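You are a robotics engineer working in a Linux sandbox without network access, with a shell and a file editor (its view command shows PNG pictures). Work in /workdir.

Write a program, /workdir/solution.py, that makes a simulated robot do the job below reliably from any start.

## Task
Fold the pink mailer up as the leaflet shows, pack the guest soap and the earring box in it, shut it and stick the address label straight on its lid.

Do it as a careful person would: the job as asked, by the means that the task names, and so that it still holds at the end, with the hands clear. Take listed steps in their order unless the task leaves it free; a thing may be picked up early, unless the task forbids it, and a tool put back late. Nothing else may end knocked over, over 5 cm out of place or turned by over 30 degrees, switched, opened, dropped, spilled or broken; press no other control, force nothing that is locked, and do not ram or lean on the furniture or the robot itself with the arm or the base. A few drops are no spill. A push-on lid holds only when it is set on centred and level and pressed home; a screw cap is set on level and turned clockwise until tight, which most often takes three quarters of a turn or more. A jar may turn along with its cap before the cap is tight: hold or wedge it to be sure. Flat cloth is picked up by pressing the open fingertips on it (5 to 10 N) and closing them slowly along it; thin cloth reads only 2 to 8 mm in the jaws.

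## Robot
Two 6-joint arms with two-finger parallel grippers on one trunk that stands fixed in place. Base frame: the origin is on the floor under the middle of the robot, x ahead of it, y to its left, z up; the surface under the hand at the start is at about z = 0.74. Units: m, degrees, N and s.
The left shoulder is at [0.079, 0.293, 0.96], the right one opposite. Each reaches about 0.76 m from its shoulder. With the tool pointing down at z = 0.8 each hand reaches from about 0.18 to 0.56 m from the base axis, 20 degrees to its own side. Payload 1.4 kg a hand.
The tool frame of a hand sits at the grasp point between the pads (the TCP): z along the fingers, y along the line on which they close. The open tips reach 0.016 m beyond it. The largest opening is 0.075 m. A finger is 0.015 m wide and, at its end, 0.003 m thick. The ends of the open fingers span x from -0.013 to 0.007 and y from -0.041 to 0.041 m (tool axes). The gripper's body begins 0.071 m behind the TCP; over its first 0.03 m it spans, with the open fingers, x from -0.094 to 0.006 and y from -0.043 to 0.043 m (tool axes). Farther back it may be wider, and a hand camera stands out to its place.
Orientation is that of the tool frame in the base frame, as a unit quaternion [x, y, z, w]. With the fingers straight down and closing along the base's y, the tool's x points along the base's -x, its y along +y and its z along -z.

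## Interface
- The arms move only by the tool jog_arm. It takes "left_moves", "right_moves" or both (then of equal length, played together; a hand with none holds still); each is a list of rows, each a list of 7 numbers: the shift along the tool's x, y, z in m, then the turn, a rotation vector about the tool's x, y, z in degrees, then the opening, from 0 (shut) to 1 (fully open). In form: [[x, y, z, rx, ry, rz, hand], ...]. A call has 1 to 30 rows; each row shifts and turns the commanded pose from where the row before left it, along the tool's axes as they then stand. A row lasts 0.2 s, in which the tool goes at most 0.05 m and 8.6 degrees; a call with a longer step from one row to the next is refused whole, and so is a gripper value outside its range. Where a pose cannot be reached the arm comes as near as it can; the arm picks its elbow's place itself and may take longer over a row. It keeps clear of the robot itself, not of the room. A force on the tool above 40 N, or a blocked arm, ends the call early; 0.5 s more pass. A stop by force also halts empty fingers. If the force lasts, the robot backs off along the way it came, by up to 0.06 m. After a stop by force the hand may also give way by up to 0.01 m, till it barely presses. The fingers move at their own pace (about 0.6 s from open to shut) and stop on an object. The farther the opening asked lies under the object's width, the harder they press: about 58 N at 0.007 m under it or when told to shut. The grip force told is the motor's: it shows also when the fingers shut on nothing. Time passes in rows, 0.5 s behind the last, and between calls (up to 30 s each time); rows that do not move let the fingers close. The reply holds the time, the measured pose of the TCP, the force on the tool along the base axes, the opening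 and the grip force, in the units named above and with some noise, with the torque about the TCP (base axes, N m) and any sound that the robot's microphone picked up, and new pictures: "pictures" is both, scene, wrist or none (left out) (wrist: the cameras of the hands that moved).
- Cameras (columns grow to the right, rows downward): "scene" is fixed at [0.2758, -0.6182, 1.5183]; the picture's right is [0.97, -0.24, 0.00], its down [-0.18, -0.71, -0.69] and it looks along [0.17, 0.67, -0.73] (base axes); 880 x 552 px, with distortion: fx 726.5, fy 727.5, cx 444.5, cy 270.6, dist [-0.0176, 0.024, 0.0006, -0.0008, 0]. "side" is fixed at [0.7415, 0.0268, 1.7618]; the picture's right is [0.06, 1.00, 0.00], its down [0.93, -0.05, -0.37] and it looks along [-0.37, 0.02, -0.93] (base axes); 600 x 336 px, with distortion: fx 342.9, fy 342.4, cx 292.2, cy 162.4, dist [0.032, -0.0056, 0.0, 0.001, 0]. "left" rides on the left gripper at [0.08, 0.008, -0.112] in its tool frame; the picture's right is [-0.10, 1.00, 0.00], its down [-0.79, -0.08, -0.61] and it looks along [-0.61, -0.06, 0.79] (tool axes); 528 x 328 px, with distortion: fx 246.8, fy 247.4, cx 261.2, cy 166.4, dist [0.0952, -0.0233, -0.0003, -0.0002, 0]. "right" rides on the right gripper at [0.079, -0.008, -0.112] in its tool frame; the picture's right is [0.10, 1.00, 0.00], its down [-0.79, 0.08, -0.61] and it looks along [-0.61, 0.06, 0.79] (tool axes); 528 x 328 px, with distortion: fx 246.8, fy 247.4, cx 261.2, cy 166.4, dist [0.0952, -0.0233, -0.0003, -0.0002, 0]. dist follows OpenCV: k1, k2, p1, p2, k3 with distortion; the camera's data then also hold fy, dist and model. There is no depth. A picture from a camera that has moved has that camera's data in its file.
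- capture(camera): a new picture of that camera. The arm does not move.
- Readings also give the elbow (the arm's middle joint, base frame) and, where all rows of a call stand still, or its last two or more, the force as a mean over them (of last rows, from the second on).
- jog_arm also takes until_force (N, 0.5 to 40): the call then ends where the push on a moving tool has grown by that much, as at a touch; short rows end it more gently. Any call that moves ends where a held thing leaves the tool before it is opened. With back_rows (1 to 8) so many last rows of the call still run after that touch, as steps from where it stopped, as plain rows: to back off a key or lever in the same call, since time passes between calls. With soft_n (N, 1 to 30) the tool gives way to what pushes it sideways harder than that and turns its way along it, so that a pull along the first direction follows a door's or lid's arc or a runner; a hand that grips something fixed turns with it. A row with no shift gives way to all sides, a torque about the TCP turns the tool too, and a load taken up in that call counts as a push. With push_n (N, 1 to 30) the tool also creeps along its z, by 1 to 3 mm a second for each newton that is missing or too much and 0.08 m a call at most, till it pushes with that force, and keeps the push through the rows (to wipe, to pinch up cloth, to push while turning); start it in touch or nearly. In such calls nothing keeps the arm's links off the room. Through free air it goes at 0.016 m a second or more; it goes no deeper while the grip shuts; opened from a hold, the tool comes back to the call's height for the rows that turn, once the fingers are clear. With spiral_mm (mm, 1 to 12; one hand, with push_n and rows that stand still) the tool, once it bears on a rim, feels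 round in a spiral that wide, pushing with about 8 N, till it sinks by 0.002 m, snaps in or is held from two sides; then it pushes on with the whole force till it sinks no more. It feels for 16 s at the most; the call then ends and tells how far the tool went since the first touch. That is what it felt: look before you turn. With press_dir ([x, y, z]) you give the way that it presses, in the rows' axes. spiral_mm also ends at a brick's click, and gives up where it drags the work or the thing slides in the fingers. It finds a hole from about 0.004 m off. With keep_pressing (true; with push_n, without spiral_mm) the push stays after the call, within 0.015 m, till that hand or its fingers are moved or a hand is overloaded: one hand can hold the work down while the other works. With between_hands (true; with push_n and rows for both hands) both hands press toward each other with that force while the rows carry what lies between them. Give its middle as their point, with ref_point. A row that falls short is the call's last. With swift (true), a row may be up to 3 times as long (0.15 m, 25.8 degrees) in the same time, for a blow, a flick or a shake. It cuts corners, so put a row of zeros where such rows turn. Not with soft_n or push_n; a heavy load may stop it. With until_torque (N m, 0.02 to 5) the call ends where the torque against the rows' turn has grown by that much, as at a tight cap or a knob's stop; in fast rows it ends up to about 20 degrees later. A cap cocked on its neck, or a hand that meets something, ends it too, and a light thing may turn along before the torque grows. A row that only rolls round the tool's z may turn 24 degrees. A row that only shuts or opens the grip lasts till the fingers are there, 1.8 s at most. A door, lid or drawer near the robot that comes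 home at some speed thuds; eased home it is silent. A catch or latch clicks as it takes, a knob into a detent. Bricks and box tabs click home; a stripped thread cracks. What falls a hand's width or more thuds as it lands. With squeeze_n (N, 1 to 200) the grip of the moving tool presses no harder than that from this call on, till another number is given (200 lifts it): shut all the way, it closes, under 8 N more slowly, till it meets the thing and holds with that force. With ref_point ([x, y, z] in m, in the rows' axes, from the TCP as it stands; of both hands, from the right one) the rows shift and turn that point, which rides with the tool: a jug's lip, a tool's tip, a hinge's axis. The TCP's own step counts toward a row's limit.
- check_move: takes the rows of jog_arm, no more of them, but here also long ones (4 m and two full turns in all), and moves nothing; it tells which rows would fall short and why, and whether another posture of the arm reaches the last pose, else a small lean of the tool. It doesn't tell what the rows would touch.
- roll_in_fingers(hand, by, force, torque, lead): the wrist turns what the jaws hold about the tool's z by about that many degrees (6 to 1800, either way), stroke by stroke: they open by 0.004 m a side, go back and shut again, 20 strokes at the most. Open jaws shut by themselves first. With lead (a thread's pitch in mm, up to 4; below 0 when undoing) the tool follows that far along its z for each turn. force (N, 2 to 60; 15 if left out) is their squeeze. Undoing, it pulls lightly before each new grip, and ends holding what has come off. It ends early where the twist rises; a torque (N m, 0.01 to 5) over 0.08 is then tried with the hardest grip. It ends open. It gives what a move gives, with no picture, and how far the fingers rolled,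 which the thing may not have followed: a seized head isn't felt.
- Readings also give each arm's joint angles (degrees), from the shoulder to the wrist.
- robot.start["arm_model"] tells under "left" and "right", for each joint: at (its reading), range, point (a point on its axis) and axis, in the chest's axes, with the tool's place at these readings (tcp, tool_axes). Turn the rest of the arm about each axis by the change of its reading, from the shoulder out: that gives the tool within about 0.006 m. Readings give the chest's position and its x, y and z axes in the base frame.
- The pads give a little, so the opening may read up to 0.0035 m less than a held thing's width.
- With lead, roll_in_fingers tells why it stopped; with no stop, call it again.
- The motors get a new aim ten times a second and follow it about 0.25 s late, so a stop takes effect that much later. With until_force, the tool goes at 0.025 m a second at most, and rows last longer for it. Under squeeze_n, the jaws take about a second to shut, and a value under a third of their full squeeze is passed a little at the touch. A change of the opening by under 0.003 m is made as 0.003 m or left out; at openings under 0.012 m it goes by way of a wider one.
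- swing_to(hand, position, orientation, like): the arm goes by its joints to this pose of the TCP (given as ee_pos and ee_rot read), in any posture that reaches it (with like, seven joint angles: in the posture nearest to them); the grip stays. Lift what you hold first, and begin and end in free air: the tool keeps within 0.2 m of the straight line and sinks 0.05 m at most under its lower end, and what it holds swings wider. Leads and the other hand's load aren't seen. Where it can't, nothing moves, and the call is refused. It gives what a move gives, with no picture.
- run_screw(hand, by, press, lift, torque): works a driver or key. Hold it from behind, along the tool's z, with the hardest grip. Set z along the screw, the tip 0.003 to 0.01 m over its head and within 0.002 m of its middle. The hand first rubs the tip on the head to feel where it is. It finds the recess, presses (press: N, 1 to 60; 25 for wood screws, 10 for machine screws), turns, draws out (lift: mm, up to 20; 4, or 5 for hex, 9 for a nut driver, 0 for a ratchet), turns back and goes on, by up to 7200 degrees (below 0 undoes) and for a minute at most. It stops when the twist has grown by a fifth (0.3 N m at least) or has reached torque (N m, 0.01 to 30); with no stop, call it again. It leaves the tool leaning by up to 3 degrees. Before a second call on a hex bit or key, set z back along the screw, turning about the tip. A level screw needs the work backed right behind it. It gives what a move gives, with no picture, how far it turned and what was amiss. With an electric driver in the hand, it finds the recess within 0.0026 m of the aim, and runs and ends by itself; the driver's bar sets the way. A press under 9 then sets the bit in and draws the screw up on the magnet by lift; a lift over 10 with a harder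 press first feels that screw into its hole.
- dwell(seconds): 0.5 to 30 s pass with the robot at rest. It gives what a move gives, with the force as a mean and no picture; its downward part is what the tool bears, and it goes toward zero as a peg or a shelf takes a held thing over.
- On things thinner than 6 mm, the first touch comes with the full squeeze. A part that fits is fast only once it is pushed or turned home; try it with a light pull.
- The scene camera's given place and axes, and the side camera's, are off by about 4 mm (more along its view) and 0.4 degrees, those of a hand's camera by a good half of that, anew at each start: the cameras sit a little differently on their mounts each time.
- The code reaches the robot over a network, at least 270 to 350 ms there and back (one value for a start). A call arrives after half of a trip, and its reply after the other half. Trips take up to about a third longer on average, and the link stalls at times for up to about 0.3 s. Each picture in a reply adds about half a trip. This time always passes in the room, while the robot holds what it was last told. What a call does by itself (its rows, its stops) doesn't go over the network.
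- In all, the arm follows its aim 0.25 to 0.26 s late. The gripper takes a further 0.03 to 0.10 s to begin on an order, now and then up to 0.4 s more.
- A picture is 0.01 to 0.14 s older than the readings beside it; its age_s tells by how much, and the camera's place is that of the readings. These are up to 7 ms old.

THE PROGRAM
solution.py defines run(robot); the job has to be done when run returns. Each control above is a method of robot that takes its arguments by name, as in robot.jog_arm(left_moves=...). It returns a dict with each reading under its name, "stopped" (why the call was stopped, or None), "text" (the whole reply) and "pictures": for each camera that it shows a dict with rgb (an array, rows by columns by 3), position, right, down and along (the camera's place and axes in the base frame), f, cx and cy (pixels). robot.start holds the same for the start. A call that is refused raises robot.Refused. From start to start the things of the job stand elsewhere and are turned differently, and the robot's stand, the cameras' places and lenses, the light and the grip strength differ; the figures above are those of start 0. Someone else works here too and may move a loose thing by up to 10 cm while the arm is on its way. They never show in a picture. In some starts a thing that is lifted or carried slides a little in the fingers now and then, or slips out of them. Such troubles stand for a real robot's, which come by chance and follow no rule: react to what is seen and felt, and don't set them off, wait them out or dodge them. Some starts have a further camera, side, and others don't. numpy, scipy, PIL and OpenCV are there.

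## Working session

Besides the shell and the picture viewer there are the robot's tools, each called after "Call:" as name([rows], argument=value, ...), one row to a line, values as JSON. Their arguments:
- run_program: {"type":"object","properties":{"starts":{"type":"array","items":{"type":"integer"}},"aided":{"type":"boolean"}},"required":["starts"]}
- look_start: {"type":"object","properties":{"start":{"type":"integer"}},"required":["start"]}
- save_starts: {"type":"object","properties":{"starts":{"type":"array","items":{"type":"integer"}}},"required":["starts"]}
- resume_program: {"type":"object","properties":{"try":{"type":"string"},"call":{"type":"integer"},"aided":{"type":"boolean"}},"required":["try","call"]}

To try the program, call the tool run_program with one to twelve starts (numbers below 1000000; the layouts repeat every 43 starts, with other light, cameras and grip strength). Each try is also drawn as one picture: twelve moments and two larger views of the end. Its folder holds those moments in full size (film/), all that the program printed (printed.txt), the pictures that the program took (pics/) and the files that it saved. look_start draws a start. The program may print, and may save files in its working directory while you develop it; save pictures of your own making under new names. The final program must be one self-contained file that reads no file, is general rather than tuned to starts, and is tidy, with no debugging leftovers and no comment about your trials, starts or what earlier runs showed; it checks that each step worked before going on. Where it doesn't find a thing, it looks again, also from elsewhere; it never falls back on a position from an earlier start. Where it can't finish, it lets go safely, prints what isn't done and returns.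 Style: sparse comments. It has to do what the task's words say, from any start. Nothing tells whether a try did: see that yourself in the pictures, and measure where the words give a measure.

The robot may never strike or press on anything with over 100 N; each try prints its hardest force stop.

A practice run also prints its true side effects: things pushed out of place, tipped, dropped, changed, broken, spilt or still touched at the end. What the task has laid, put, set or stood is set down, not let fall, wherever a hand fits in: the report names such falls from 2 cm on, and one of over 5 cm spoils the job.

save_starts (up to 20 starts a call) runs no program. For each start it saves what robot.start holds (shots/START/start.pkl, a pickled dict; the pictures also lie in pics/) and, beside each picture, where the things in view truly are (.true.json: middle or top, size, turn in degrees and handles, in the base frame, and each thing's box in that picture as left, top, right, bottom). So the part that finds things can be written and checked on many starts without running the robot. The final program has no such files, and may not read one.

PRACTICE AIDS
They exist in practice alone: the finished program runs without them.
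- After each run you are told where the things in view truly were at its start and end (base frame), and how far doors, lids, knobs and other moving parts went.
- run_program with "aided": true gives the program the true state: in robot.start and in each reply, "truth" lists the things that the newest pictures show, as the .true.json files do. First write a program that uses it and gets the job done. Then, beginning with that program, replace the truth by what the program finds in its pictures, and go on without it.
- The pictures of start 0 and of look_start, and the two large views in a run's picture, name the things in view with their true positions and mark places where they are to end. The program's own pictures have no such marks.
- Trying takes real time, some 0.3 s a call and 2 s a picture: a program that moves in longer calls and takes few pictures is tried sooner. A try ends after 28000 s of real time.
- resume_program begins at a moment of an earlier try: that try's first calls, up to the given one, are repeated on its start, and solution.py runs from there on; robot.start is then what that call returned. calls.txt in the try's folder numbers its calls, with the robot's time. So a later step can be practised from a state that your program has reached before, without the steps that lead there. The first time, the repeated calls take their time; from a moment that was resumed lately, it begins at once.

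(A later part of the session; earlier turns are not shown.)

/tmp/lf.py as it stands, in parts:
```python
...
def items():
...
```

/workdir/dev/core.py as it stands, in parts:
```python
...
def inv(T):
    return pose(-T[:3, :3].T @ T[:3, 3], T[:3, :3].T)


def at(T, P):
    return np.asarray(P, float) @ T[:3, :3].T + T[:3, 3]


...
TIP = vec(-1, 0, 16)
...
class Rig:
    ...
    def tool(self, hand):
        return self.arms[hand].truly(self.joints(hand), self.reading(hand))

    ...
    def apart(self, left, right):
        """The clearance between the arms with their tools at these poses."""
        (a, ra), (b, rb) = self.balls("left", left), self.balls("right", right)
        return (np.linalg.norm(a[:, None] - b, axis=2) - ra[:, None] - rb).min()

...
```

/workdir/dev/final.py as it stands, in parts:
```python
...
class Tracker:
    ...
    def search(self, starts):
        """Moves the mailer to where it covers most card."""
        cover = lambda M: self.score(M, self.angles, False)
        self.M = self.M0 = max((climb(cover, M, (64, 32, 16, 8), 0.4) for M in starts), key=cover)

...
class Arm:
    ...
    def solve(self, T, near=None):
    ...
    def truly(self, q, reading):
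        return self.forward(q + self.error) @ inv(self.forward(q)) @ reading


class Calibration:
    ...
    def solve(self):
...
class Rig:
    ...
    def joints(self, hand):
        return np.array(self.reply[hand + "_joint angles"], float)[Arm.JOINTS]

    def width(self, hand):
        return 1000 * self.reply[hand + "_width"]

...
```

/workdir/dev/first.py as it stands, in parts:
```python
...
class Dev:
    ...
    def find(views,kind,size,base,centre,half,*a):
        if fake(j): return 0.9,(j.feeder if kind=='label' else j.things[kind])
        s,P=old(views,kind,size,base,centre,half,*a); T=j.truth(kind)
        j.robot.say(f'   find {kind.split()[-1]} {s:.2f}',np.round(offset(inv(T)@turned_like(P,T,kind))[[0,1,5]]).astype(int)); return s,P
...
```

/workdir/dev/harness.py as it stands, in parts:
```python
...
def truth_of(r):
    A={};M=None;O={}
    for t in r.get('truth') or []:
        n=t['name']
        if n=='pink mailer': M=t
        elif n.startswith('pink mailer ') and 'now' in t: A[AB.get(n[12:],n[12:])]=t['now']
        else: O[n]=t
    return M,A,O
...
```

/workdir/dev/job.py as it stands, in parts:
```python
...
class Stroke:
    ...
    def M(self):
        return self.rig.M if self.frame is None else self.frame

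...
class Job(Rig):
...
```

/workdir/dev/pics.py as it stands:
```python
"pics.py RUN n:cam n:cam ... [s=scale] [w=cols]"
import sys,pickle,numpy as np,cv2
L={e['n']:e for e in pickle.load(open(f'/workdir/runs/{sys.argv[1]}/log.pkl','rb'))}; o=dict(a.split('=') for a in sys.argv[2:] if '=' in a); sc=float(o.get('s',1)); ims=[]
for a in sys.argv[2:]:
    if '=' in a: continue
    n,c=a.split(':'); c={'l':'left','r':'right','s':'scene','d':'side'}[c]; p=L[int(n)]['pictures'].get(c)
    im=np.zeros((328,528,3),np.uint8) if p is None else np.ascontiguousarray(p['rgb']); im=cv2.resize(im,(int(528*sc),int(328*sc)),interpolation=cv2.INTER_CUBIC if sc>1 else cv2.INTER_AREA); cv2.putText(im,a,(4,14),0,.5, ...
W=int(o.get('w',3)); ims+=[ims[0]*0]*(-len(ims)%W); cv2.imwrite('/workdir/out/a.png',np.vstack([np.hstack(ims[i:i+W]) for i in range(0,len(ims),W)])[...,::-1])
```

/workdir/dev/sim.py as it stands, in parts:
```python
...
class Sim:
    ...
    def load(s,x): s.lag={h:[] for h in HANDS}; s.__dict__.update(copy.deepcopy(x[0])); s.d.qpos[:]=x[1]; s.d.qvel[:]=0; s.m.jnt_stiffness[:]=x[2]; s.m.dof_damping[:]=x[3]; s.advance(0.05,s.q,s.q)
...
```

```bash
cd /workdir; grep -n "^class \|^def \|    def " dev/core.py | awk -F: '{printf "%s:%s; ", $1, $2}' | sed 's/  */ /g; s/def //g' | cut -c1-5000; echo; sed -n '/^class Tracker/,/^class Arm/p' dev/core.py
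```

```text
22:class Trouble(Exception); 26:class Unreachable(Trouble); 30:class Blocked(Trouble); 34:vec(*v); 38:unit(v); 42:sin(a); 46:cos(a); 50:wrap(a, period=360.0); 54:rot(v); 58:rotvec(R); 62:pose(p=(0, 0, 0), R=None); 70:inv(T); 74:at(T, P); 78:about(point, v); 83:nudge(x); 87:offset(T); 91:blend(A, B, s); 96:flat_pose(x, y, yaw); 100:yaw_of(T); 104:climb(score, P, steps, turn); 116:carried(T); 127:make_panels(); 128: mirrored(half); 131: strip(a, b, ya, yb); 159:panel_poses(angles); 167:panel_rim(shape, step=4.0, trim=3.0); 176:blank_outline(); 187:make_atlas(); 194:lineage(name); 208:panel_frames(M, angles); 212:eyes(frames); 218:depths(frames, panels, rays); 227:first_hit(frames, rays); 243:class View; 246: __init__(self, picture, tint=CARD_TINT); 261: colour(self, kind); 278: marks(self, kind); 283: covered(self, corners); 287: pixels(self, P); 298: project(self, P); 301: sample(self, image, u); 304: from_above(self, image, grid); 308: edges(self, T, rim, reach, image, shown); 326: fit(self, T, rim, reaches, spread, fingers=False); 344:trial_angles(name); 350:class Sight; 353: __init__(self, view, spread); 365: covered(self, frames); 368: edges(self, frames, reach); 406:class Tracker; 409: __init__(self, sights, M, angles, loose); 417: frames(self); 420: hinges(self, frames); 424: refine(self, reaches); 457: score(self, M, angles, edges=True); 466: search(self, starts); 471: rethink(self, name); 482: follow(self, unsure); 495:finger_rim(); 510:class Arm; 514: __init__(self, model, chest); 524: chain(self, q); 532: forward(self, q); 535: guess(self, T); 542: solve(self, T, near=None); 554: joints_for(self, T, near=None, margin=0.5); 561: joints_near(self, T, near, tip); 563: miss(q); 576: room(self, q); 583: hull(self, q); 591: strain(self, q, force, tip, moment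); 596: truly(self, q, reading); 600:class Calibration; 603: __init__(self, arms); 608: new_place(self, M, spread); 612: add_fingers(self, hand, view, reading); 619: add(self, hand, q, given, T, info); 625: solve(self); 667:table_grid(centre, half, cell, height); 673:rectangle(x, y); 677:evidence(view, kind, grid, height=0); 683:match(seen, grid, shapes, yaws, border=20); 702:find_block(views, kind, size, base, centre, half, yaws=range(0, 180, 10)); 712: overlap(P); 722:table_edge(views); 730:match_blank(view, grid, yaws); 736:facing(point, body); 743:leaning(*tilts); 748:placed(M, p, R, tip=TIP); 752:class Rig; 753: __init__(self, robot); 766: reading(self, hand); 770: joints(self, hand); 773: width(self, hand); 776: tool(self, hand); 779: command(self, hand, T, force=(0, 0, 0), tip=TIP, moment=(0, 0, 0)); 787: reaches(self, hand, *poses, room=5, margin=3); 799: balls(self, hand, T); 802: apart(self, left, right); 807: eased(self, hand, T, most=40); 817: plumb(self, hand, T); 824: play(self, paths, gaps=None, rest=0, pictures="none", load=None, **options); 864: settle(self); 876: line(self, hand, commands, step=35.0, turn=8.0, start=None); 885: route(self, hand, poses, step=35.0, turn=8.0, start=None); 888: swing(self, hand, T, start=None); 906: rise(self, hand, height, step=30.0); 915: cross(self, hand, T, height, step=30.0, start=None); 921: view(self, camera); 927: balance(self, camera, M); 937: look(self, camera); 944: camera(self, hand, view); 

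class Tracker:
    """Fits the mailer's place and the angles of its creases, of which only the loose ones give much, to pictures."""

    def __init__(self, sights, M, angles, loose):
        self.sights, self.M, self.M0 = sights, M, M
        self.angles = np.array([angles[name] for name in NAMES], float)
        self.expected = self.angles.copy()
        self.leeway = np.array([8 if name in loose else 1.2 for name in NAMES])
        for sight in sights:
            sight.T = sight.view.T

    def frames(self):
        return panel_frames(self.M, dict(zip(NAMES, self.angles)))

    def hinges(self, frames):
        points, axes = (frames[:, :3, :3] @ HINGES.swapaxes(1, 2)).transpose(2, 0, 1)
        return points + frames[:, :3, 3], axes

    def refine(self, reaches):
        n = 3 + len(NAMES)
        sigma = np.concatenate([(12, 12, 4), self.leeway] + [sight.spread for sight in self.sights])
        for reach in reaches:
            frames, rows, misses, weights = self.frames(), [], [], []
            points, axes = self.hinges(frames)
            for i, sight in enumerate(self.sights):
                k, Q, g, miss, weight, _ = sight.edges(frames, reach)
                P, G = at(sight.T, Q), g @ sight.T[:3, :3].T
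                J = np.zeros((len(k), len(sigma)))
                J[:, :2] = G @ self.M[:3, :2]
                J[:, 2] = np.radians(np.cross(P - self.M[:3, 3], G)[:, 2])
                J[:, 3:n] = np.radians(np.cross(P, G) @ axes.T - G @ np.cross(axes, points).T) * SWINGS[RIM_PANEL[k]]
                J[:, n + 6 * i:n + 6 * i + 6] = -np.c_[g, np.radians(np.cross(Q, g))]
                noise = np.sqrt(0.5 + 0.6 * (g * g).sum(1) + (reach / 6) ** 2)
                rows.append(J / noise[:, None])
                misses.append(miss / noise)
                weights.append(weight)
            J, miss, weight = map(np.concatenate, (rows, misses, weights))
            gone = np.concatenate([offset(inv(self.M0) @ self.M)[[0, 1, 5]], self.angles - self.expected]
                                  + [offset(inv(sight.view.T) @ sight.T) for sight in self.sights])
            x = np.zeros(len(sigma))
            for width in (4, 3, 2, 1.5, 1.2, 1.2):
                w = weight / (1 + ((miss - J @ x) / width) ** 2) ** 2 / 3
                H = J.T @ (J * w[:, None]) + np.diag(sigma ** -2)
                x = np.linalg.solve(H, J.T @ (w * miss) - gone / sigma ** 2)
            self.M = self.M @ nudge(vec(x[0], x[1], 0, 0, 0, x[2]))
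            self.angles += x[3:n]
            self.angles[ROOTS] = np.maximum(self.angles[ROOTS], 0)
            for sight, shift in zip(self.sights, x[n:].reshape(-1, 6)):
                sight.T = sight.T @ nudge(shift)
        self.seen = np.sqrt(np.diag(np.linalg.inv(H)))[3:n] < 4.5

    def score(self, M, angles, edges=True):
        frames, total = panel_frames(M, dict(zip(NAMES, angles))), 0
        for sight in self.sights:
            total += sight.card[sight.covered(frames)].sum()
            if edges:
                *_, miss, weight, shown = sight.edges(frames, 4)
                total += 1.5 * weight @ np.exp(-miss ** 2 / 12) - 0.6 * shown
        return total

    def search(self, starts):
        """Moves the mailer to where it covers most card."""
        cover = lambda M: self.score(M, self.angles, False)
        self.M = self.M0 = max((climb(cover, M, (64, 32, 16, 8), 0.4) for M in starts), key=cover)

    def rethink(self, name):
        """Takes another angle for a crease if it fits clearly better."""
        h = NAMES.index(name)
        values = np.r_[self.angles[h], trial_angles(name)]
        scores = np.array([self.score(self.M, np.where(np.arange(len(NAMES)) == h, a, self.angles)) for a in values])
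        best = (scores - 5 * np.minimum(abs(values - values[0]) / 20, 1)).argmax()
        self.angles[h] = self.expected[h] = values[best]
        if best:
            self.leeway[h] = 8
        return best > 0

    def follow(self, unsure):
        """Returns the share of the rim in view that is found on an edge."""
        self.refine((22, 14, 8, 5))
        for _ in range(2):
            changed = [self.rethink(name) for name in NAMES if name in unsure]
            self.refine((12, 8, 5, 3) if any(changed) else (3, 3))
            if not any(changed) or len(changed) < 2:
                break
        self.angles = np.where(self.seen & (self.leeway > 2), self.angles, self.expected)
        found = [sight.edges(self.frames(), 4)[3:] for sight in self.sights if sight.near]
        return min((weight @ np.exp(-miss ** 2 / 12) + 15) / (shown + 25) for miss, weight, shown in found)


def finger_rim():
    rim = []
    for edge, outward in zip(FINGER_EDGES, (Y, -Y)):
        edge = np.array(edge, float)
        for a, b in zip(edge[:-1], edge[1:]):
            rim += [(a + s * (b - a), unit(b - a), outward) for s in (0.2, 0.5, 0.8)]
    rim = np.array(rim + [(FINGER_END, Y, Z)] * 3)
    return np.concatenate([rim, rim * (1, -1, 1)])


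FINGERS = finger_rim()


# ---------------------------------------------------------------- arms

class Arm:
```

```bash
cd /workdir; for d in runs/05[7-9]_* runs/060_*; do python3 - $d <<'E'
import sys,re
d=sys.argv[1]; out=[]
for l in open(d+'/log.txt'):
    m=re.search(r'\| see (-?\d\.\d\d) \S+ (\[.*?\])',l)
    if m and float(m.group(1))<0.56: out.append(f"{l.split()[0]}:{m.group(1)}{m.group(2).replace('  ',' ')}")
if out: print(d[5:], ' '.join(out)[:260])
E
done; python3 - <<'E'
import sys,pickle,glob; sys.path.insert(0,'/workdir/dev')
for d in sorted(glob.glob('/workdir/runs/060_*')):
    L=pickle.load(open(f'{d}/log.pkl','rb')); out=[]; last=None
    for e in L:
        if not e.get('A'): continue
        t=e['tag'].split(':')[0]
        if t in('fold_front','let_up','fold_front_ear','crease_side','trim_front','roll_side'):
            s=f"{t[-5:]}{e['A']['front']:.0f}"
            if t!=last: out.append(s)
            else: out.append(f"{e['A']['front']:.0f}")
            last=t
        if t=='roll_side': break
    s=' '.join(out); print(d[-3:], s[s.find('front'):])
E
```

```text
184 front1 100 141 144 146 et_up87 t_ear88 78 89 82 _side82 82 82 82 front89 _side87
186 front0 111 142 143 144 et_up86 t_ear86 76 89 69 _side70 70 70 70 front87 90 93 _side86
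187 front1 110 143 144 144 et_up86 t_ear89 80 89 78 _side78 78 78 78 front88 _side86
188 front1 2 2 117 145 147 149 et_up89 t_ear87 81 89 78 _side78 78 78 78 front78 78 78 _side78
192 front0 112 144 145 146 et_up87 t_ear88 80 89 78 _side78 78 78 78 front91 _side87
193 front1 114 141 142 143 et_up85 t_ear88 76 89 74 _side74 74 74 74 front86 93 93 _side86
195 front0 96 141 144 145 et_up86 t_ear88 82 89 82 _side82 82 82 82 front90 _side87
196 front1 113 143 144 145 et_up86 t_ear90 80 89 80 _side80 80 80 80 front90 _side87
197 front1 101 144 146 147 et_up88 t_ear87 87 81 89 79 _side79 79 79 79 front88 _side88
198 front0 77 142 144 145 et_up87 t_ear88 79 89 82 _side82 82 82 82 front85 93 _side87
199 front0 110 143 144 145 et_up86 t_ear89 81 90 81 _side81 81 81 81 front87 _side87
200 front1 110 145 147 147 et_up88 t_ear89 79 89 81 _side81 81 81 81 front91 _side88
```

```bash
cd /workdir; python3 dev/pics.py 060_start188 139:l 139:r 147:l 156:l s=1.3; python3 - <<'E'
import sys,pickle,glob; sys.path.insert(0,'/workdir/dev')
L=pickle.load(open('/workdir/runs/060_start188/log.pkl','rb'))
for e in L:
    if e['n'] in (123,124,139,146,147,149,150,152,153,155,156,158,160,161) and e.get('A'):
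        print(e['n'],{k.replace('left ','L').replace('right ','R'):round(v,1) for k,v in e['A'].items() if abs(v)>2})
E
```

```text
123 {'Rfront ear': 93.0, 'front': 78.0, 'Lback ear': 90.6, 'Rback ear': 90.4, 'back': 21.4, 'Lfront ear': 93.4, 'lid': 5.3, 'tuck': 5.0}
124 {'Rfront ear': 93.0, 'front': 78.0, 'Lback ear': 90.6, 'Rback ear': 90.4, 'back': 21.4, 'Lfront ear': 93.4, 'lid': 5.3, 'tuck': 5.0}
139 {'Rfront ear': 92.9, 'front': 78.0, 'Rwall': 34.5, 'Lback ear': 90.6, 'Lwall': 34.5, 'Rback ear': 89.4, 'back': 22.7, 'Lfront ear': 93.4, 'lid': 4.8}
146 {'Rfront ear': 92.9, 'front': 78.0, 'Rwall': 34.0, 'Lback ear': 89.8, 'Lwall': 34.3, 'Rback ear': 89.0, 'back': 86.0, 'Lfront ear': 93.4, 'lid': 3.0}
147 {'Rfront ear': 92.9, 'front': 78.0, 'Rwall': 34.0, 'Lback ear': 89.8, 'Lwall': 34.3, 'Rback ear': 88.2, 'back': 92.7, 'Lfront ear': 93.4, 'lid': 4.3}
149 {'Rfront ear': 92.4, 'front': 78.0, 'Rwall': 34.0, 'Lback ear': 89.8, 'Lwall': 33.9, 'Rback ear': 87.8, 'back': 92.6, 'Lfront ear': 93.4, 'lid': 4.3}
150 {'Rfront ear': 92.4, 'front': 78.0, 'Rwall': 34.0, 'Lback ear': 89.8, 'Lwall': 33.9, 'Rback ear': 87.8, 'back': 92.6, 'Lfront ear': 93.4, 'lid': 4.3}
152 {'Rfront ear': 91.6, 'front': 78.0, 'Rwall': 32.5, 'Lback ear': 89.8, 'Lwall': 33.9, 'Rback ear': 87.3, 'back': 92.5, 'Lfront ear': 93.4, 'lid': 4.3}
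153 {'Rfront ear': 91.7, 'front': 78.0, 'Rwall': 32.1, 'Lback ear': 89.8, 'Lwall': 33.9, 'Rback ear': 87.3, 'back': 92.5, 'Lfront ear': 93.4, 'lid': 4.3}
155 {'Rfront ear': 90.9, 'front': 78.0, 'Rwall': 26.8, 'Lback ear': 89.8, 'Lwall': 33.9, 'Rback ear': 86.9, 'back': 92.4, 'Lfront ear': 93.4, 'lid': 4.3}
156 {'Rfront ear': 91.1, 'front': 78.0, 'Rwall': 26.1, 'Lback ear': 89.8, 'Lwall': 33.9, 'Rback ear': 86.9, 'back': 92.3, 'Lfront ear': 93.4, 'lid': 4.3}
158 {'Rfront ear': 91.1, 'front': 78.0, 'Rwall': 26.1, 'Lback ear': 89.8, 'Lwall': 33.9, 'Rback ear': 86.5, 'back': 85.4, 'Lfront ear': 93.4, 'lid': 4.4}
160 {'Rfront ear': 91.1, 'front': 78.0, 'Rwall': 26.1, 'Lback ear': 89.8, 'Lwall': 37.5, 'Rback ear': 86.5, 'back': 85.3, 'Lfront ear': 93.4, 'lid': 4.4}
161 {'Rfront ear': 91.1, 'front': 78.0, 'Rwall': 26.1, 'Linner': 12.7, 'Ltop': 58.4, 'Lback ear': 98.8, 'Lwall': 90.9, 'Rback ear': 86.5, 'back': 85.3, 'Lfront ear': 94.0, 'lid': 4.4}
```

View /workdir/out/a.png

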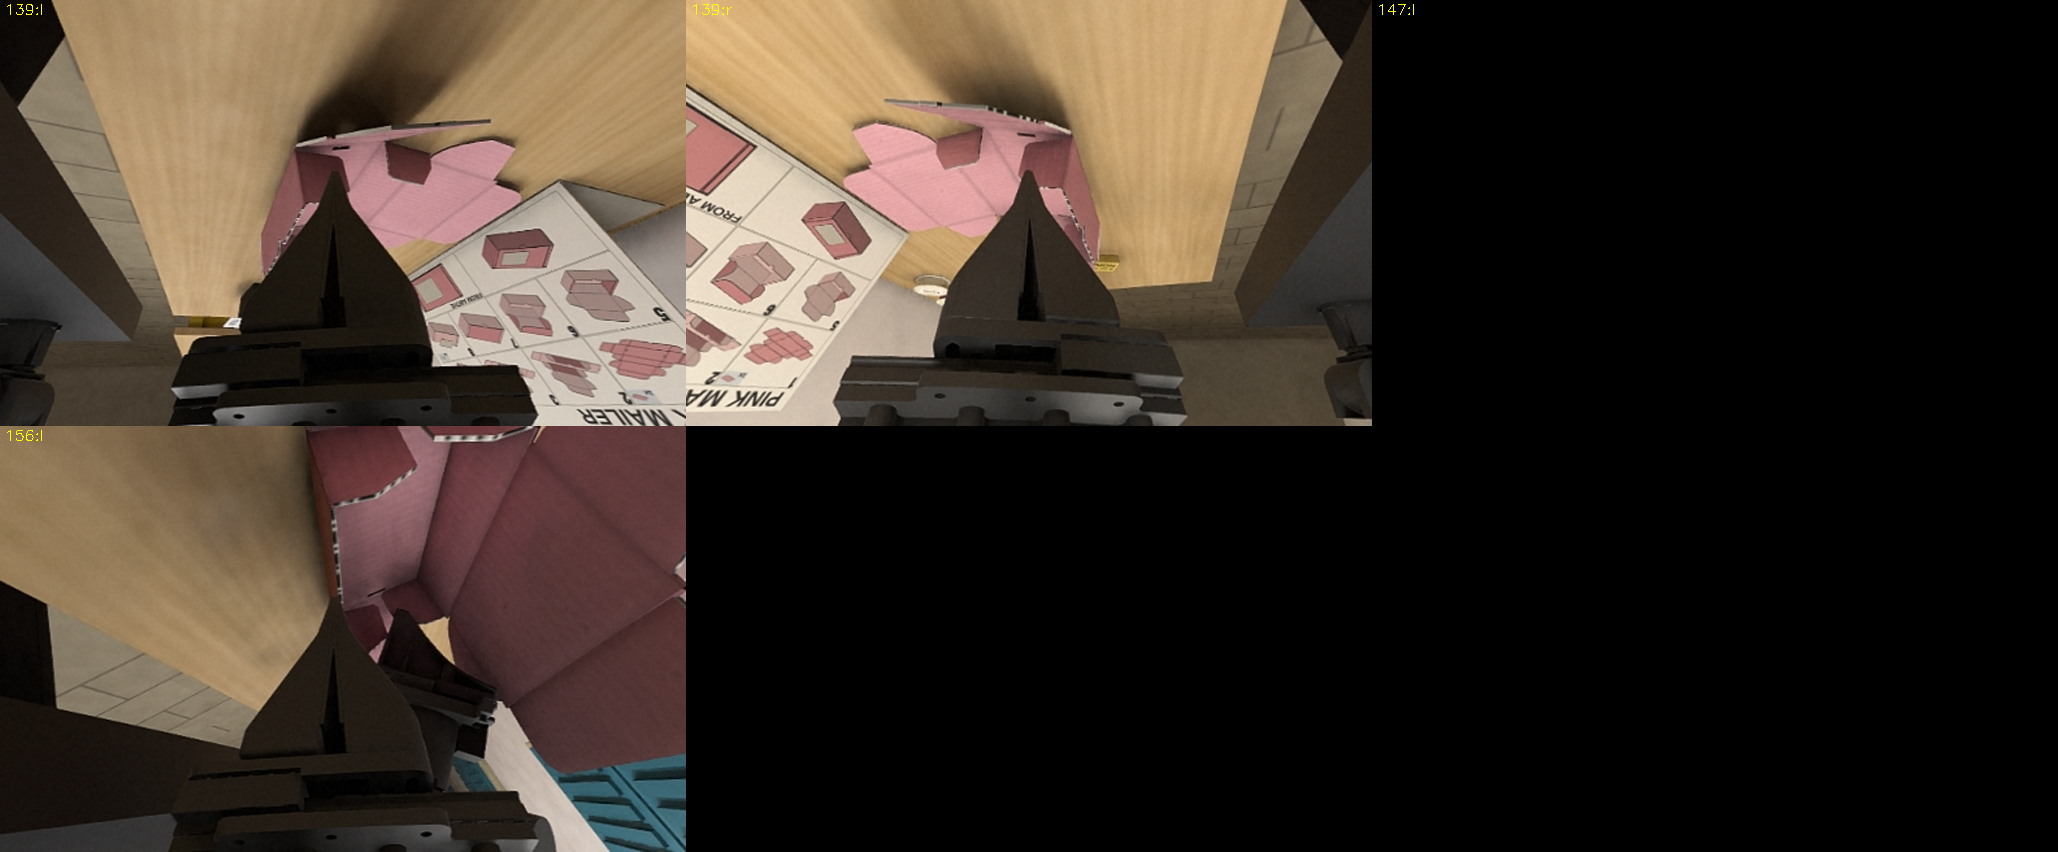

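```bash
cd /workdir; sed -n '/^class Rig/,$p' dev/core.py; cat > /tmp/tf.py <<'E'
import sys,pickle,glob; sys.path.insert(0,'/workdir/dev')
from first import *
for d in sorted(sum((glob.glob(f'/workdir/runs/{a}*') for a in sys.argv[1:]),[])):
    L=pickle.load(open(f'{d}/log.pkl','rb')); S=pickle.load(open(f'{d}/states.pkl','rb'))
    out=[]
    for e in L:
        if not e['tag'].startswith('trim_front') or 'left_moves' not in e.get('kw',{}): continue
        st=pickle.loads(S[e['n']]); j=Job.__new__(Job); j.__dict__.update(st); j.reply=e
        l,r=j.tool('left'),j.tool('right'); Mi=inv(j.M)
        z=(Mi@r)[:3,2]
        out.append(f"[{e['n']} F{e['A']['front']:.0f} B{e['A']['back']:.0f} apart {j.apart(l,r):.0f} tilt {np.degrees(np.arctan2(z[1],-z[2])):.0f} y{at(Mi@l,TIP)[1]:.0f} f{(j.M[:3,:3].T@e['left_contact_force']).round()} m{(j.M[:3,:3].T@e['left_moment']).round(1)} fr{(j.M[:3,:3].T@e['right_contact_force']).round()}]")
        if len(out)>2: break
    print(d[-3:],'\n    '.join(out))
E
python3 /tmp/tf.py 060
```

```text
class Rig:
    def __init__(self, robot):
        self.robot = robot
        self.reply = robot.start
        axes = Rotation.from_matrix(np.array(self.reply["chest axes"]).T).as_matrix()
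        chest = pose(1000 * np.array(self.reply["chest position"]), axes)
        self.arms = {h: Arm(self.reply["arm_model"][h], chest) for h in HANDS}
        self.aim = {h: self.reading(h) for h in HANDS}
        self.gap = {h: OPEN for h in HANDS}
        self.adrift = set()
        self.clicks = 0
        self.tints = {}
        self.floor = dict.fromkeys(HANDS, 0.0)

    def reading(self, hand):
        return pose(1000 * np.array(self.reply[hand + "_ee_pos"]),
                    Rotation.from_quat(self.reply[hand + "_ee_rot"]).as_matrix())

    def joints(self, hand):
        return np.array(self.reply[hand + "_joint angles"], float)[Arm.JOINTS]

    def width(self, hand):
        return 1000 * self.reply[hand + "_width"]

    def tool(self, hand):
        return self.arms[hand].truly(self.joints(hand), self.reading(hand))

    def command(self, hand, T, force=(0, 0, 0), tip=TIP, moment=(0, 0, 0)):
        arm = self.arms[hand]
        q = arm.joints_near(T, self.joints(hand), tip)
        lead = arm.strain(q, force, tip, moment)
        while abs(lead).max() > 0.5 and arm.room(q + lead) < 3:
            lead *= 0.85
        return arm.forward(q + lead)

    def reaches(self, hand, *poses, room=5, margin=3):
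        arm = self.arms[hand]
        try:
            for T in poses:
                q = arm.joints_for(T, margin=margin)
                arm.solve(pose(8 * unit(T[:3, 3] - arm.points[1])) @ T, q)
                if arm.room(q) < room or q[2] > 148:
                    return False
        except Unreachable:
            return False
        return True

    def balls(self, hand, T):
        return self.arms[hand].hull(self.arms[hand].joints_near(T, self.arms[hand].guess(T), TIP))

    def apart(self, left, right):
        """The clearance between the arms with their tools at these poses."""
        (a, ra), (b, rb) = self.balls("left", left), self.balls("right", right)
        return (np.linalg.norm(a[:, None] - b, axis=2) - ra[:, None] - rb).min()

    def eased(self, hand, T, most=40):
        """T, with the fingers leaning away from or toward the shoulder as far as is needed to reach it."""
        tip = at(T, TIP)
        outward = unit((tip - self.arms[hand].points[0]) * (1, 1, 0))
        for lean in sorted(range(-most, most + 1, 4), key=lambda a: abs(a - 1)):
            leant = about(tip, np.cross(outward, Z) * lean) @ T
            if self.reaches(hand, leant):
                return leant
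        raise Unreachable("a place is out of reach")

    def plumb(self, hand, T):
        """T, eased so that the tip is under the wrist, where a drag on it neither lifts it nor digs it in."""
        arm, T = self.arms[hand], self.eased(hand, T)
        tip = at(T, TIP)
        link, outward = tip - arm.chain(arm.solve(T))[1][3], unit((tip - arm.points[0]) * (1, 1, 0))
        return self.eased(hand, about(tip, np.cross(Z, outward) * np.degrees(np.arctan2(link @ outward, -link[2]))) @ T)

    def play(self, paths, gaps=None, rest=0, pictures="none", load=None, **options):
        """Runs rows of commanded poses. With a load named, they end where it leaves the fingers."""
        gaps = gaps or {}
        paths = {h: list(paths.get(h) or [self.aim[h]]) for h in HANDS if h in paths or h in gaps}
        count = max(len(p) for p in [*paths.values(), *map(np.atleast_1d, gaps.values())]) + rest
        pad = lambda items: list(items) + [items[-1]] * (count - len(items))
        paths = {h: pad(p) for h, p in paths.items()}
        gaps = {h: pad(np.atleast_1d(gaps.get(h, self.gap[h]))) for h in paths}
        done = 0
        while done < count:
            part, rows = {}, {}
            for h, path in paths.items():
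                part[h] = [self.aim[h]]
                for T in path[done:done + 30]:
                    d = offset(inv(part[h][-1]) @ T)
                    share = min(1, 49 / (np.linalg.norm(d[:3]) + 1e-9), 8.5 / (np.linalg.norm(d[3:]) + 1e-9))
                    part[h].append(part[h][-1] @ nudge(share * d))
                steps = [offset(inv(a) @ b) / (1000, 1000, 1000, 1, 1, 1) for a, b in zip(part[h], part[h][1:])]
                rows[h + "_moves"] = [[*map(float, s), float(np.clip(g / OPEN, 0, 1))]
                                      for s, g in zip(steps, gaps[h][done:])]
            row = min(count - done, 30)
            try:
                self.reply = self.robot.jog_arm(**rows, pictures=pictures if done + row == count else "none", **options)
            except self.robot.Refused as refusal:
                raise Blocked(str(refusal))
            self.clicks += "click" in str(self.reply.get("heard", ""))
            why = self.reply["stopped"] or "".join(str(v) for k, v in self.reply.items() if "out of reach" in k)
            named = re.search(r"row (\d+)", why)
            row = min(row, int(named.group(1))) if named else row
            done += row
            for h in paths:
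                self.gap[h] = gaps[h][done - 1]
                self.aim[h] = self.reading(h) if why else part[h][row]
            if why:
                self.adrift |= set(HANDS)
                if "left the tool" not in why:
                    raise Blocked(why)
                if load:
                    raise Trouble(f"the {load} slipped out of the fingers")

    def settle(self):
        """After a stop the commanded pose is known only roughly; a swing in free air sets it anew."""
        for hand in sorted(self.adrift):
            T = self.aim[hand]
            try:
                self.reply = self.robot.swing_to(
                    hand=hand, position=list(T[:3, 3] / 1000), like=list(self.reply[hand + "_joint angles"]),
                    orientation=list(Rotation.from_matrix(T[:3, :3]).as_quat()))
            except self.robot.Refused:
                continue
            self.adrift.discard(hand)

    def line(self, hand, commands, step=35.0, turn=8.0, start=None):
        path, last = [], self.aim[hand] if start is None else start
        for T in commands:
            d = offset(inv(last) @ T)
            n = max(1, int(np.ceil(max(np.linalg.norm(d[:3]) / step, np.linalg.norm(d[3:]) / turn) - 1e-6)))
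            path += [blend(last, T, (i + 1) / n) for i in range(n)]
            last = T
        return path

    def route(self, hand, poses, step=35.0, turn=8.0, start=None):
        return self.line(hand, [self.command(hand, T) for T in poses], step, turn, start)

    def swing(self, hand, T, start=None):
        """Rows to T on which the tool goes straight and the wrist rolls the way that its range allows."""
        arm = self.arms[hand]
        start = self.aim[hand] if start is None else start
        a, b = arm.solve(start, self.joints(hand)), arm.joints_for(T)
        end = arm.forward(b)
        for n in range(1, 80):
            d = offset(inv(start) @ end)
            if n < max(np.linalg.norm(d[:3]) / 45, np.linalg.norm(d[3:]) / 8.3):
                continue
            path = [start] + [arm.forward(a + (b - a) * (i + 1) / n) for i in range(n)]
            for i, P in enumerate(path[1:]):
                P[2, 3] = max(P[2, 3], start[2, 3] + (end[2, 3] - start[2, 3]) * (i + 1) / n - 3)
            steps = np.array([offset(inv(p) @ q) for p, q in zip(path, path[1:])])
            if np.linalg.norm(steps[:, :3], axis=1).max() < 48 and np.linalg.norm(steps[:, 3:], axis=1).max() < 8.5:
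                return path[1:]
        raise Unreachable("no way to a pose")

    def rise(self, hand, height, step=30.0):
        lack = height - at(self.tool(hand), TIP)[2]
        if lack < 8:
            return []
        try:
            return self.route(hand, [self.eased(hand, pose(Z * lack) @ self.tool(hand))], step)
        except Unreachable:
            return self.line(hand, [pose(Z * lack) @ self.reading(hand)], step)

    def cross(self, hand, T, height, step=30.0, start=None):
        """Rows across at a clear height and down to T."""
        above = self.eased(hand, pose(Z * max(0, height - at(T, TIP)[2])) @ T)
        path = self.swing(hand, above, start)
        return path if np.allclose(above, T) else path + self.route(hand, [T], step, start=path[-1])

    def view(self, camera):
        pictures = self.reply.setdefault("pictures", {})
        if camera not in pictures:
            pictures[camera] = self.robot.capture(camera=camera)["pictures"][camera]
        return View(pictures[camera], self.tints.get(camera, CARD_TINT))

    def balance(self, camera, M):
        """Learns a camera's tint from the blank at M and the table round it."""
        view, colours = self.look(camera), []
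        for kind, beyond, shade in (("card", -15, 0), ("wood", 15, vec(-0.04, 0.08, -0.26))):
            u = view.project(at(M, OUTLINE[:, 0] + beyond * OUTLINE[:, 2]))
            u = u[(view.sample(view.colour(kind), u) > 0) & (view.sample(view.rgb[..., 0].astype(float), u) < 238)]
            colours += list(np.stack([view.sample(view.log[..., i], u) for i in range(3)], 1) - shade)
        if len(colours) > 30:
            self.tints[camera] = self.tints.get(camera, CARD_TINT) + np.median(colours - np.mean(colours, 1)[:, None], 0)

    def look(self, camera):
        """A picture with its camera's true place."""
        view = self.view(camera)
        if camera in HANDS:
            view.T = self.camera(camera, view)
        return view

    def camera(self, hand, view):
        return self.arms[hand].truly(self.joints(hand), view.T) @ self.arms[hand].mount
184 [86 F89 B91 apart 49 tilt 40 y-51 f[-2. -4.  2.] m[-0.  0.  0.] fr[ 0.  0. 12.]]
186 [97 F87 B93 apart 38 tilt 41 y-50 f[-2. -4.  1.] m[ 0.  -0.   0.1] fr[ 1.  3. 11.]]
    [102 F90 B93 apart 39 tilt 41 y-48 f[-2. -6.  2.] m[ 0.  -0.   0.1] fr[ 0.  2. 11.]]
    [105 F93 B93 apart 36 tilt 41 y-45 f[-2. -5.  2.] m[-0. -0.  0.] fr[ 1.  1. 10.]]
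187 [102 F88 B92 apart 36 tilt 40 y-52 f[-2. -4.  1.] m[ 0. -0.  0.] fr[-1.  2.  8.]]
188 [149 F78 B93 apart 41 tilt 44 y-60 f[-2. -5.  4.] m[-0.   0.1  0. ] fr[ 2. -0. 12.]]
    [152 F78 B92 apart 39 tilt 44 y-59 f[-3. -8.  3.] m[ 0.  -0.   0.1] fr[ 2.  2. 14.]]
    [155 F78 B92 apart 40 tilt 44 y-57 f[ -2. -11.   3.] m[-0.1  0.   0.1] fr[ 2.  3. 14.]]
192 [84 F91 B91 apart 36 tilt 43 y-50 f[-2. -4.  0.] m[ 0. -0.  0.] fr[ 3. -1. 10.]]
193 [127 F86 B93 apart 44 tilt 43 y-52 f[-3. -3.  2.] m[0.  0.  0.1] fr[1. 4. 9.]]
    [130 F93 B93 apart 44 tilt 43 y-50 f[-2. -4.  3.] m[0. 0. 0.] fr[-0.  3.  8.]]
    [133 F93 B93 apart 41 tilt 43 y-46 f[-3. -6.  1.] m[ 0.  -0.1  0.1] fr[-1.  3. 10.]]
195 [92 F90 B93 apart 60 tilt 42 y-50 f[-2. -3. -1.] m[ 0.1 -0.   0.1] fr[1. 1. 9.]]
196 [95 F90 B91 apart 47 tilt 40 y-51 f[-1. -2.  2.] m[-0.   0.   0.1] fr[-0. -0. 12.]]
197 [87 F88 B93 apart 47 tilt 41 y-51 f[-2. -3.  1.] m[-0.   0.1  0.1] fr[-1.  2.  8.]]
198 [118 F85 B93 apart 35 tilt 43 y-51 f[-2. -4.  2.] m[0.  0.  0.1] fr[-2.  2.  9.]]
    [121 F93 B93 apart 32 tilt 43 y-48 f[-2. -6.  1.] m[ 0.  -0.   0.1] fr[ 0.  2. 11.]]
199 [86 F87 B92 apart 40 tilt 40 y-49 f[-0. -3.  2.] m[-0.  0.  0.] fr[ 0. -2. 16.]]
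200 [88 F91 B93 apart 46 tilt 40 y-51 f[-2. -3.  1.] m[ 0.  -0.1  0. ] fr[ 1.  1. 13.]]
```

```bash
cd /workdir; python3 dev/show.py 060_start198 'label|bring_box|slide|aside' | tail -32 | cut -c1-220; python3 dev/show.py 060_start197 'label' | tail -18 | cut -c1-220
```

```text
250 790s slide:1061 l[-102 -4 51] F[-9 -6 7] w0 r[97 -3 47] F[9 -3 3] w0 M(-8,15,0) soap(-35,4,11,-88,t0) box(30,5,11,91,t0) B=91 F=89 L=92 LBE=90 LFE=90 LI=97 LT=82 LW=90 LWg=101 RBE=90 RFE=90 RI=86 RT=94 RW=90 RWg=103 
254 800s slide:1080 l[-114 -3 47] F[4 0 -1] w0 r[116 -6 47] F[-5 -6 0] w0 M(11,10,2) soap(-29,0,11,-86,t0) box(35,4,11,93,t0) 
256 806s take_label:1300 l[-216 254 172] F[0 0 1] w75 r[179 -321 138] F[1 -1 1] w0 M(10,9,-0) T=88 | find label 0.77 [ 2 -4  0]
257 812s take_label:1308 r[166 -397 70] F[-2 1 3] w24 M(10,9,-0) 
258 814s take_label:1309 r[181 -369 73] F[-3 -1 3] w24 M(10,9,-0) 
259 815s take_label:1312 r[183 -370 74] F[-2 1 2] w24 M(10,9,-0) 
260 817s take_label:1314 r[184 -371 75] F[-2 2 0] w0 M(10,9,-0) label(168,-333,77,-36,t0) 
261 820s take_label:1315 r[182 -370 83] F[1 1 -3] w0 M(10,9,-0) label(167,-331,82,-36,t0) 
262 823s take_label:1316 r[184 -368 93] F[0 1 -2] w0 M(10,9,-0) label(170,-332,87,-36,t13) 
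263 826s take_label:1312 r[187 -372 78] F[-1 1 2] w24 M(10,9,-0) label(172,-335,75,-37,t2) 
264 829s take_label:1314 r[186 -371 77] F[-2 0 2] w0 M(10,9,-0) label(172,-334,78,-37,t4) 
265 831s take_label:1315 r[181 -370 86] F[0 -1 0] w0 M(10,9,-0) label(167,-333,84,-37,t7) 
266 834s take_label:1316 r[183 -367 98] F[0 0 -2] w0 M(10,9,-0) label(170,-332,89,-37,t16) 
267 838s take_label:1312 r[187 -372 80] F[-2 1 2] w24 M(10,9,-0) label(171,-337,75,-38,t1) 
268 840s take_label:1314 r[186 -372 79] F[-2 0 2] w0 M(10,9,-0) label(171,-334,80,-41,t10) 
269 843s take_label:1315 r[186 -372 79] F[-1 0 2] w0 M(10,9,-0) label(172,-335,80,-41,t10) 
270 845s take_label:1316 r[182 -367 95] F[0 0 2] w0 M(10,9,-0) label(165,-332,90,-37,t11) 
271 848s take_label:1319 r[184 -369 130] F[4 0 -4] w0 M(10,9,-0) label(168,-334,124,-39,t13) 
272 851s lay_label:1327 r[54 -17 119] F[-1 -1 2] w0 M(10,9,-0) label(21,-5,108,-1,t23) 
274 857s lay_label:1330 r[53 -16 84] F[-2 -2 2] w0 M(10,11,0) label(20,-3,77,-2,t21) 
275 859s lay_label:1331 r[53 -18 69] F[-2 -2 3] w0 M(10,11,0) label(21,-3,69,-4,t13) 
276 861s lay_label:1335 l[-4 18 108] F[0 0 2] w0 M(10,11,0) 
277 864s lay_label:1336 l[-7 20 65] F[-3 0 10] w0 M(10,11,0) label(21,-3,69,-4,t14) 
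278 866s lay_label:1337 r[53 -17 70] F[2 3 -3] w10 M(10,11,0) label(20,-4,67,-5,t3) 
279 868s lay_label:1339 r[58 -48 71] F[2 3 -3] w10 M(10,11,0) label(21,-5,63,-5,t3) 
280 870s lay_label:1341 l[-4 18 86] F[1 1 -3] w0 M(10,11,0) label(21,-5,61,-5,t3) 
281 873s lay_label:1342 l[-212 255 169] F[4 4 0] w75 M(10,11,0) 
282 875s lay_label:1343 r[59 -60 102] F[1 4 -4] w10 M(10,11,0) 
284 883s smooth_label:1346 r[108 -329 167] F[-1 0 2] w75 M(10,10,-0) 
285 890s smooth_label:1353 l[54 -2 71] F[0 0 2] w0 M(10,10,-0) 
286 897s smooth_label:1353 l[-4 -2 74] F[2 0 -3] w0 M(10,10,-0) 
287 900s smooth_label:1353 l[25 -2 112] F[0 0 -3] w0 M(10,10,-0)  | find label 0.80 [-3  1 -1] | label fit [-1.6 -5.7 -5.5] true [ 1.  -6.4 -4.9] | find label 0.80 [-3  1 -1] | label fit [-1.6 -5.7 -5.5] true [ 1.  -6.4 
196 648s take_label:1315 r[279 82 84] F[2 3 -3] w0 M(4,4,-0) label(318,75,84,-36,t0) 
197 650s take_label:1316 r[279 87 102] F[0 -2 0] w0 M(4,4,-0) label(315,82,94,-35,t19) 
198 653s take_label:1319 r[281 83 131] F[-1 4 -3] w0 M(4,4,-0) label(316,75,120,-39,t24) 
199 656s lay_label:1327 r[-3 -17 126] F[0 -1 2] w0 M(4,4,-0) label(27,-7,113,-4,t30) T=88
200 660s watch:248 l[-184 -67 200] F[0 -4 -2] w0 r[-3 -17 126] F[1 0 1] w0 M(4,4,-0) label(28,-7,112,-4,t30)  | see 0.82 0.0s [-4  4  0] T:77/88 RT:81/94
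201 662s lay_label:1330 r[-4 -18 92] F[3 -2 2] w0 M(7,-2,-0) label(28,-7,80,-2,t27) 
202 664s lay_label:1331 r[-3 -18 77] F[3 -2 2] w0 M(7,-2,-0) label(29,-4,72,0,t10) 
203 667s lay_label:1335 l[52 25 111] F[1 0 1] w0 M(7,-2,-0) label(29,-3,72,0,t10) 
204 670s lay_label:1336 l[49 20 70] F[-4 -8 7] w0 M(7,-2,-0) label(29,-3,72,-1,t16) 
205 672s lay_label:1337 r[-4 -17 78] F[-3 1 -2] w10 M(7,-2,-0) label(29,-4,70,0,t8) 
206 674s lay_label:1339 r[-8 -47 76] F[-4 2 -3] w10 M(7,-2,-0) label(29,-4,65,0,t5) 
207 676s lay_label:1341 l[54 27 95] F[-3 -7 -2] w0 M(7,-2,-0) label(29,-4,63,0,t3) 
208 680s lay_label:1342 l[-288 -102 174] F[0 4 0] w74 M(7,-2,-0) 
209 681s lay_label:1343 r[-8 -61 106] F[-2 2 -3] w10 M(7,-2,-0) 
211 688s smooth_label:1346 r[381 -108 171] F[0 3 0] w75 M(4,3,-0) 
212 695s smooth_label:1353 l[49 -2 70] F[4 6 2] w0 M(4,3,-0) label(26,0,63,0,t3) 
213 702s smooth_label:1353 l[24 4 73] F[-4 -6 0] w0 M(4,3,-0) 
214 705s smooth_label:1353 l[24 6 118] F[0 1 -2] w0 M(4,3,-0)  | find label 0.86 [ 2  0 -1] | label fit [ 8.   0.9 -1.2] true [5.9 0.7 0.2] | find label 0.86 [ 2  0 -1] | label fit [ 8.   0.9 -1.2] true [5.9 0.7 0.2]
```

```bash
cd /workdir; cat > /tmp/lb.py <<'E'
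import sys,pickle,glob; sys.path.insert(0,'/workdir/dev')
from first import *
for d in sorted(sum((glob.glob(f'/workdir/runs/{a}*') for a in sys.argv[1:]),[])):
    try: L=pickle.load(open(f'{d}/log.pkl','rb')); S=pickle.load(open(f'{d}/states.pkl','rb'))
    except: continue
    out=[]
    for e in L:
        if not e['tag'].startswith('take_label') or 'right_moves' not in e.get('kw',{}): continue
        st=pickle.loads(S[e['n']]); j=Job.__new__(Job); j.__dict__.update(st); j.reply=e
        arm=j.arms['right']; z=at(j.tool('right'),TIP)[2]-TABLE; a=at(arm.truly(arm.solve(j.aim['right'],j.joints('right')),j.aim['right']),TIP)[2]-TABLE
        if z>120 and not out: continue
        if j.width('right')>10: 
            if out and out[-1]!='|': out.append('|')
            continue
        t,A,O=truth_of(e) if e.get('truth') else (0,0,{})
        lab=[x for x in e.get('truth') or [] if 'label' in x.get('name','') and 'feeder' not in x.get('name','') and 'goal' not in x.get('name','')]
        out.append(f"{z:.0f}/{a:.0f}(F{e['right_contact_force'][2]:.0f}"+(f",t{lab[0].get('tilt',0):.0f}" if lab else '')+")")
    if out: print(d[-12:],' '.join(out))
E
python3 /tmp/lb.py 055 056 057 058 059 060 2>&1 | cut -c1-250
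```

```text
057_start171 77/75(F3,t0) 102/103(F-4,t22) 131/131(F-4,t24)
057_start172 78/77(F4,t0) 82/105(F-14,t0) 93/132(F-18,t5)
057_start182 76/78(F2,t0) 80/106(F-16,t0) 99/132(F-17,t9)
059_start183 77/75(F1,t0) 84/85(F-3,t0) 116/124(F-4,t28) 131/133(F-4,t24)
059_start185 79/76(F4,t0) 85/85(F-1,t1) 102/107(F-3,t17) 129/132(F-2,t23)
059_start187 77/73(F4,t0) 80/82(F-2,t0) 120/127(F-1,t0) 129/131(F-4,t0)
059_start189 78/76(F3,t0) 84/85(F-4,t1) 101/101(F1,t19) 134/132(F1,t24)
059_start190 77/74(F1,t0) 82/81(F-3,t0) 98/99(F-4,t17) 130/130(F3,t24)
059_start191 75/73(F3,t0) 82/83(F-3,t0) 97/100(F-2,t16) 128/130(F-4,t23)
059_start192 77/76(F2,t0) 84/86(F-2,t0) 110/118(F-2,t25) 127/132(F-4,t23)
059_start194 74/73(F0,t0) 81/82(F-4,t1) 104/109(F-3,t23) 127/129(F-4,t23)
060_start184 81/81(F0,t0) 86/86(F-2,t0) 101/103(F-3,t18) 136/135(F0,t36)
060_start186 81/80(F-0,t0) 86/88(F-4,t0) 105/107(F-1,t20) 135/135(F1,t36)
060_start187 83/80(F3,t0) 89/87(F-1,t0) 101/103(F-3,t16) 137/135(F1,t43)
060_start192 77/75(F3,t0) 84/84(F-2,t1) 111/117(F-2,t25) 130/132(F-2,t24)
060_start193 77/72(F2,t0) 84/82(F-2,t0) 104/109(F-3,t20) 129/130(F-4,t23)
060_start196 80/79(F1,t0) 85/87(F-2,t0) 99/104(F-4,t16) 130/133(F3,t23)
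060_start197 78/76(F-1,t0) 84/86(F-3,t0) 102/105(F-0,t19) 131/132(F-3,t24)
060_start198 75/76(F-0,t0) 83/85(F-3,t0) 93/99(F-2,t13) | 77/81(F2,t4) 86/90(F0,t7) 98/104(F-2,t16) | 79/83(F2,t10) 79/83(F2,t10) 95/99(F2,t11) 130/130(F-4,t13)
060_start199 78/76(F3,t0) 85/85(F-4,t0) 97/102(F-1,t14) 130/132(F0,t24)
060_start200 85/86(F2,t0) 89/91(F-1,t0) 101/106(F-2,t15) 133/137(F0,t44)
```

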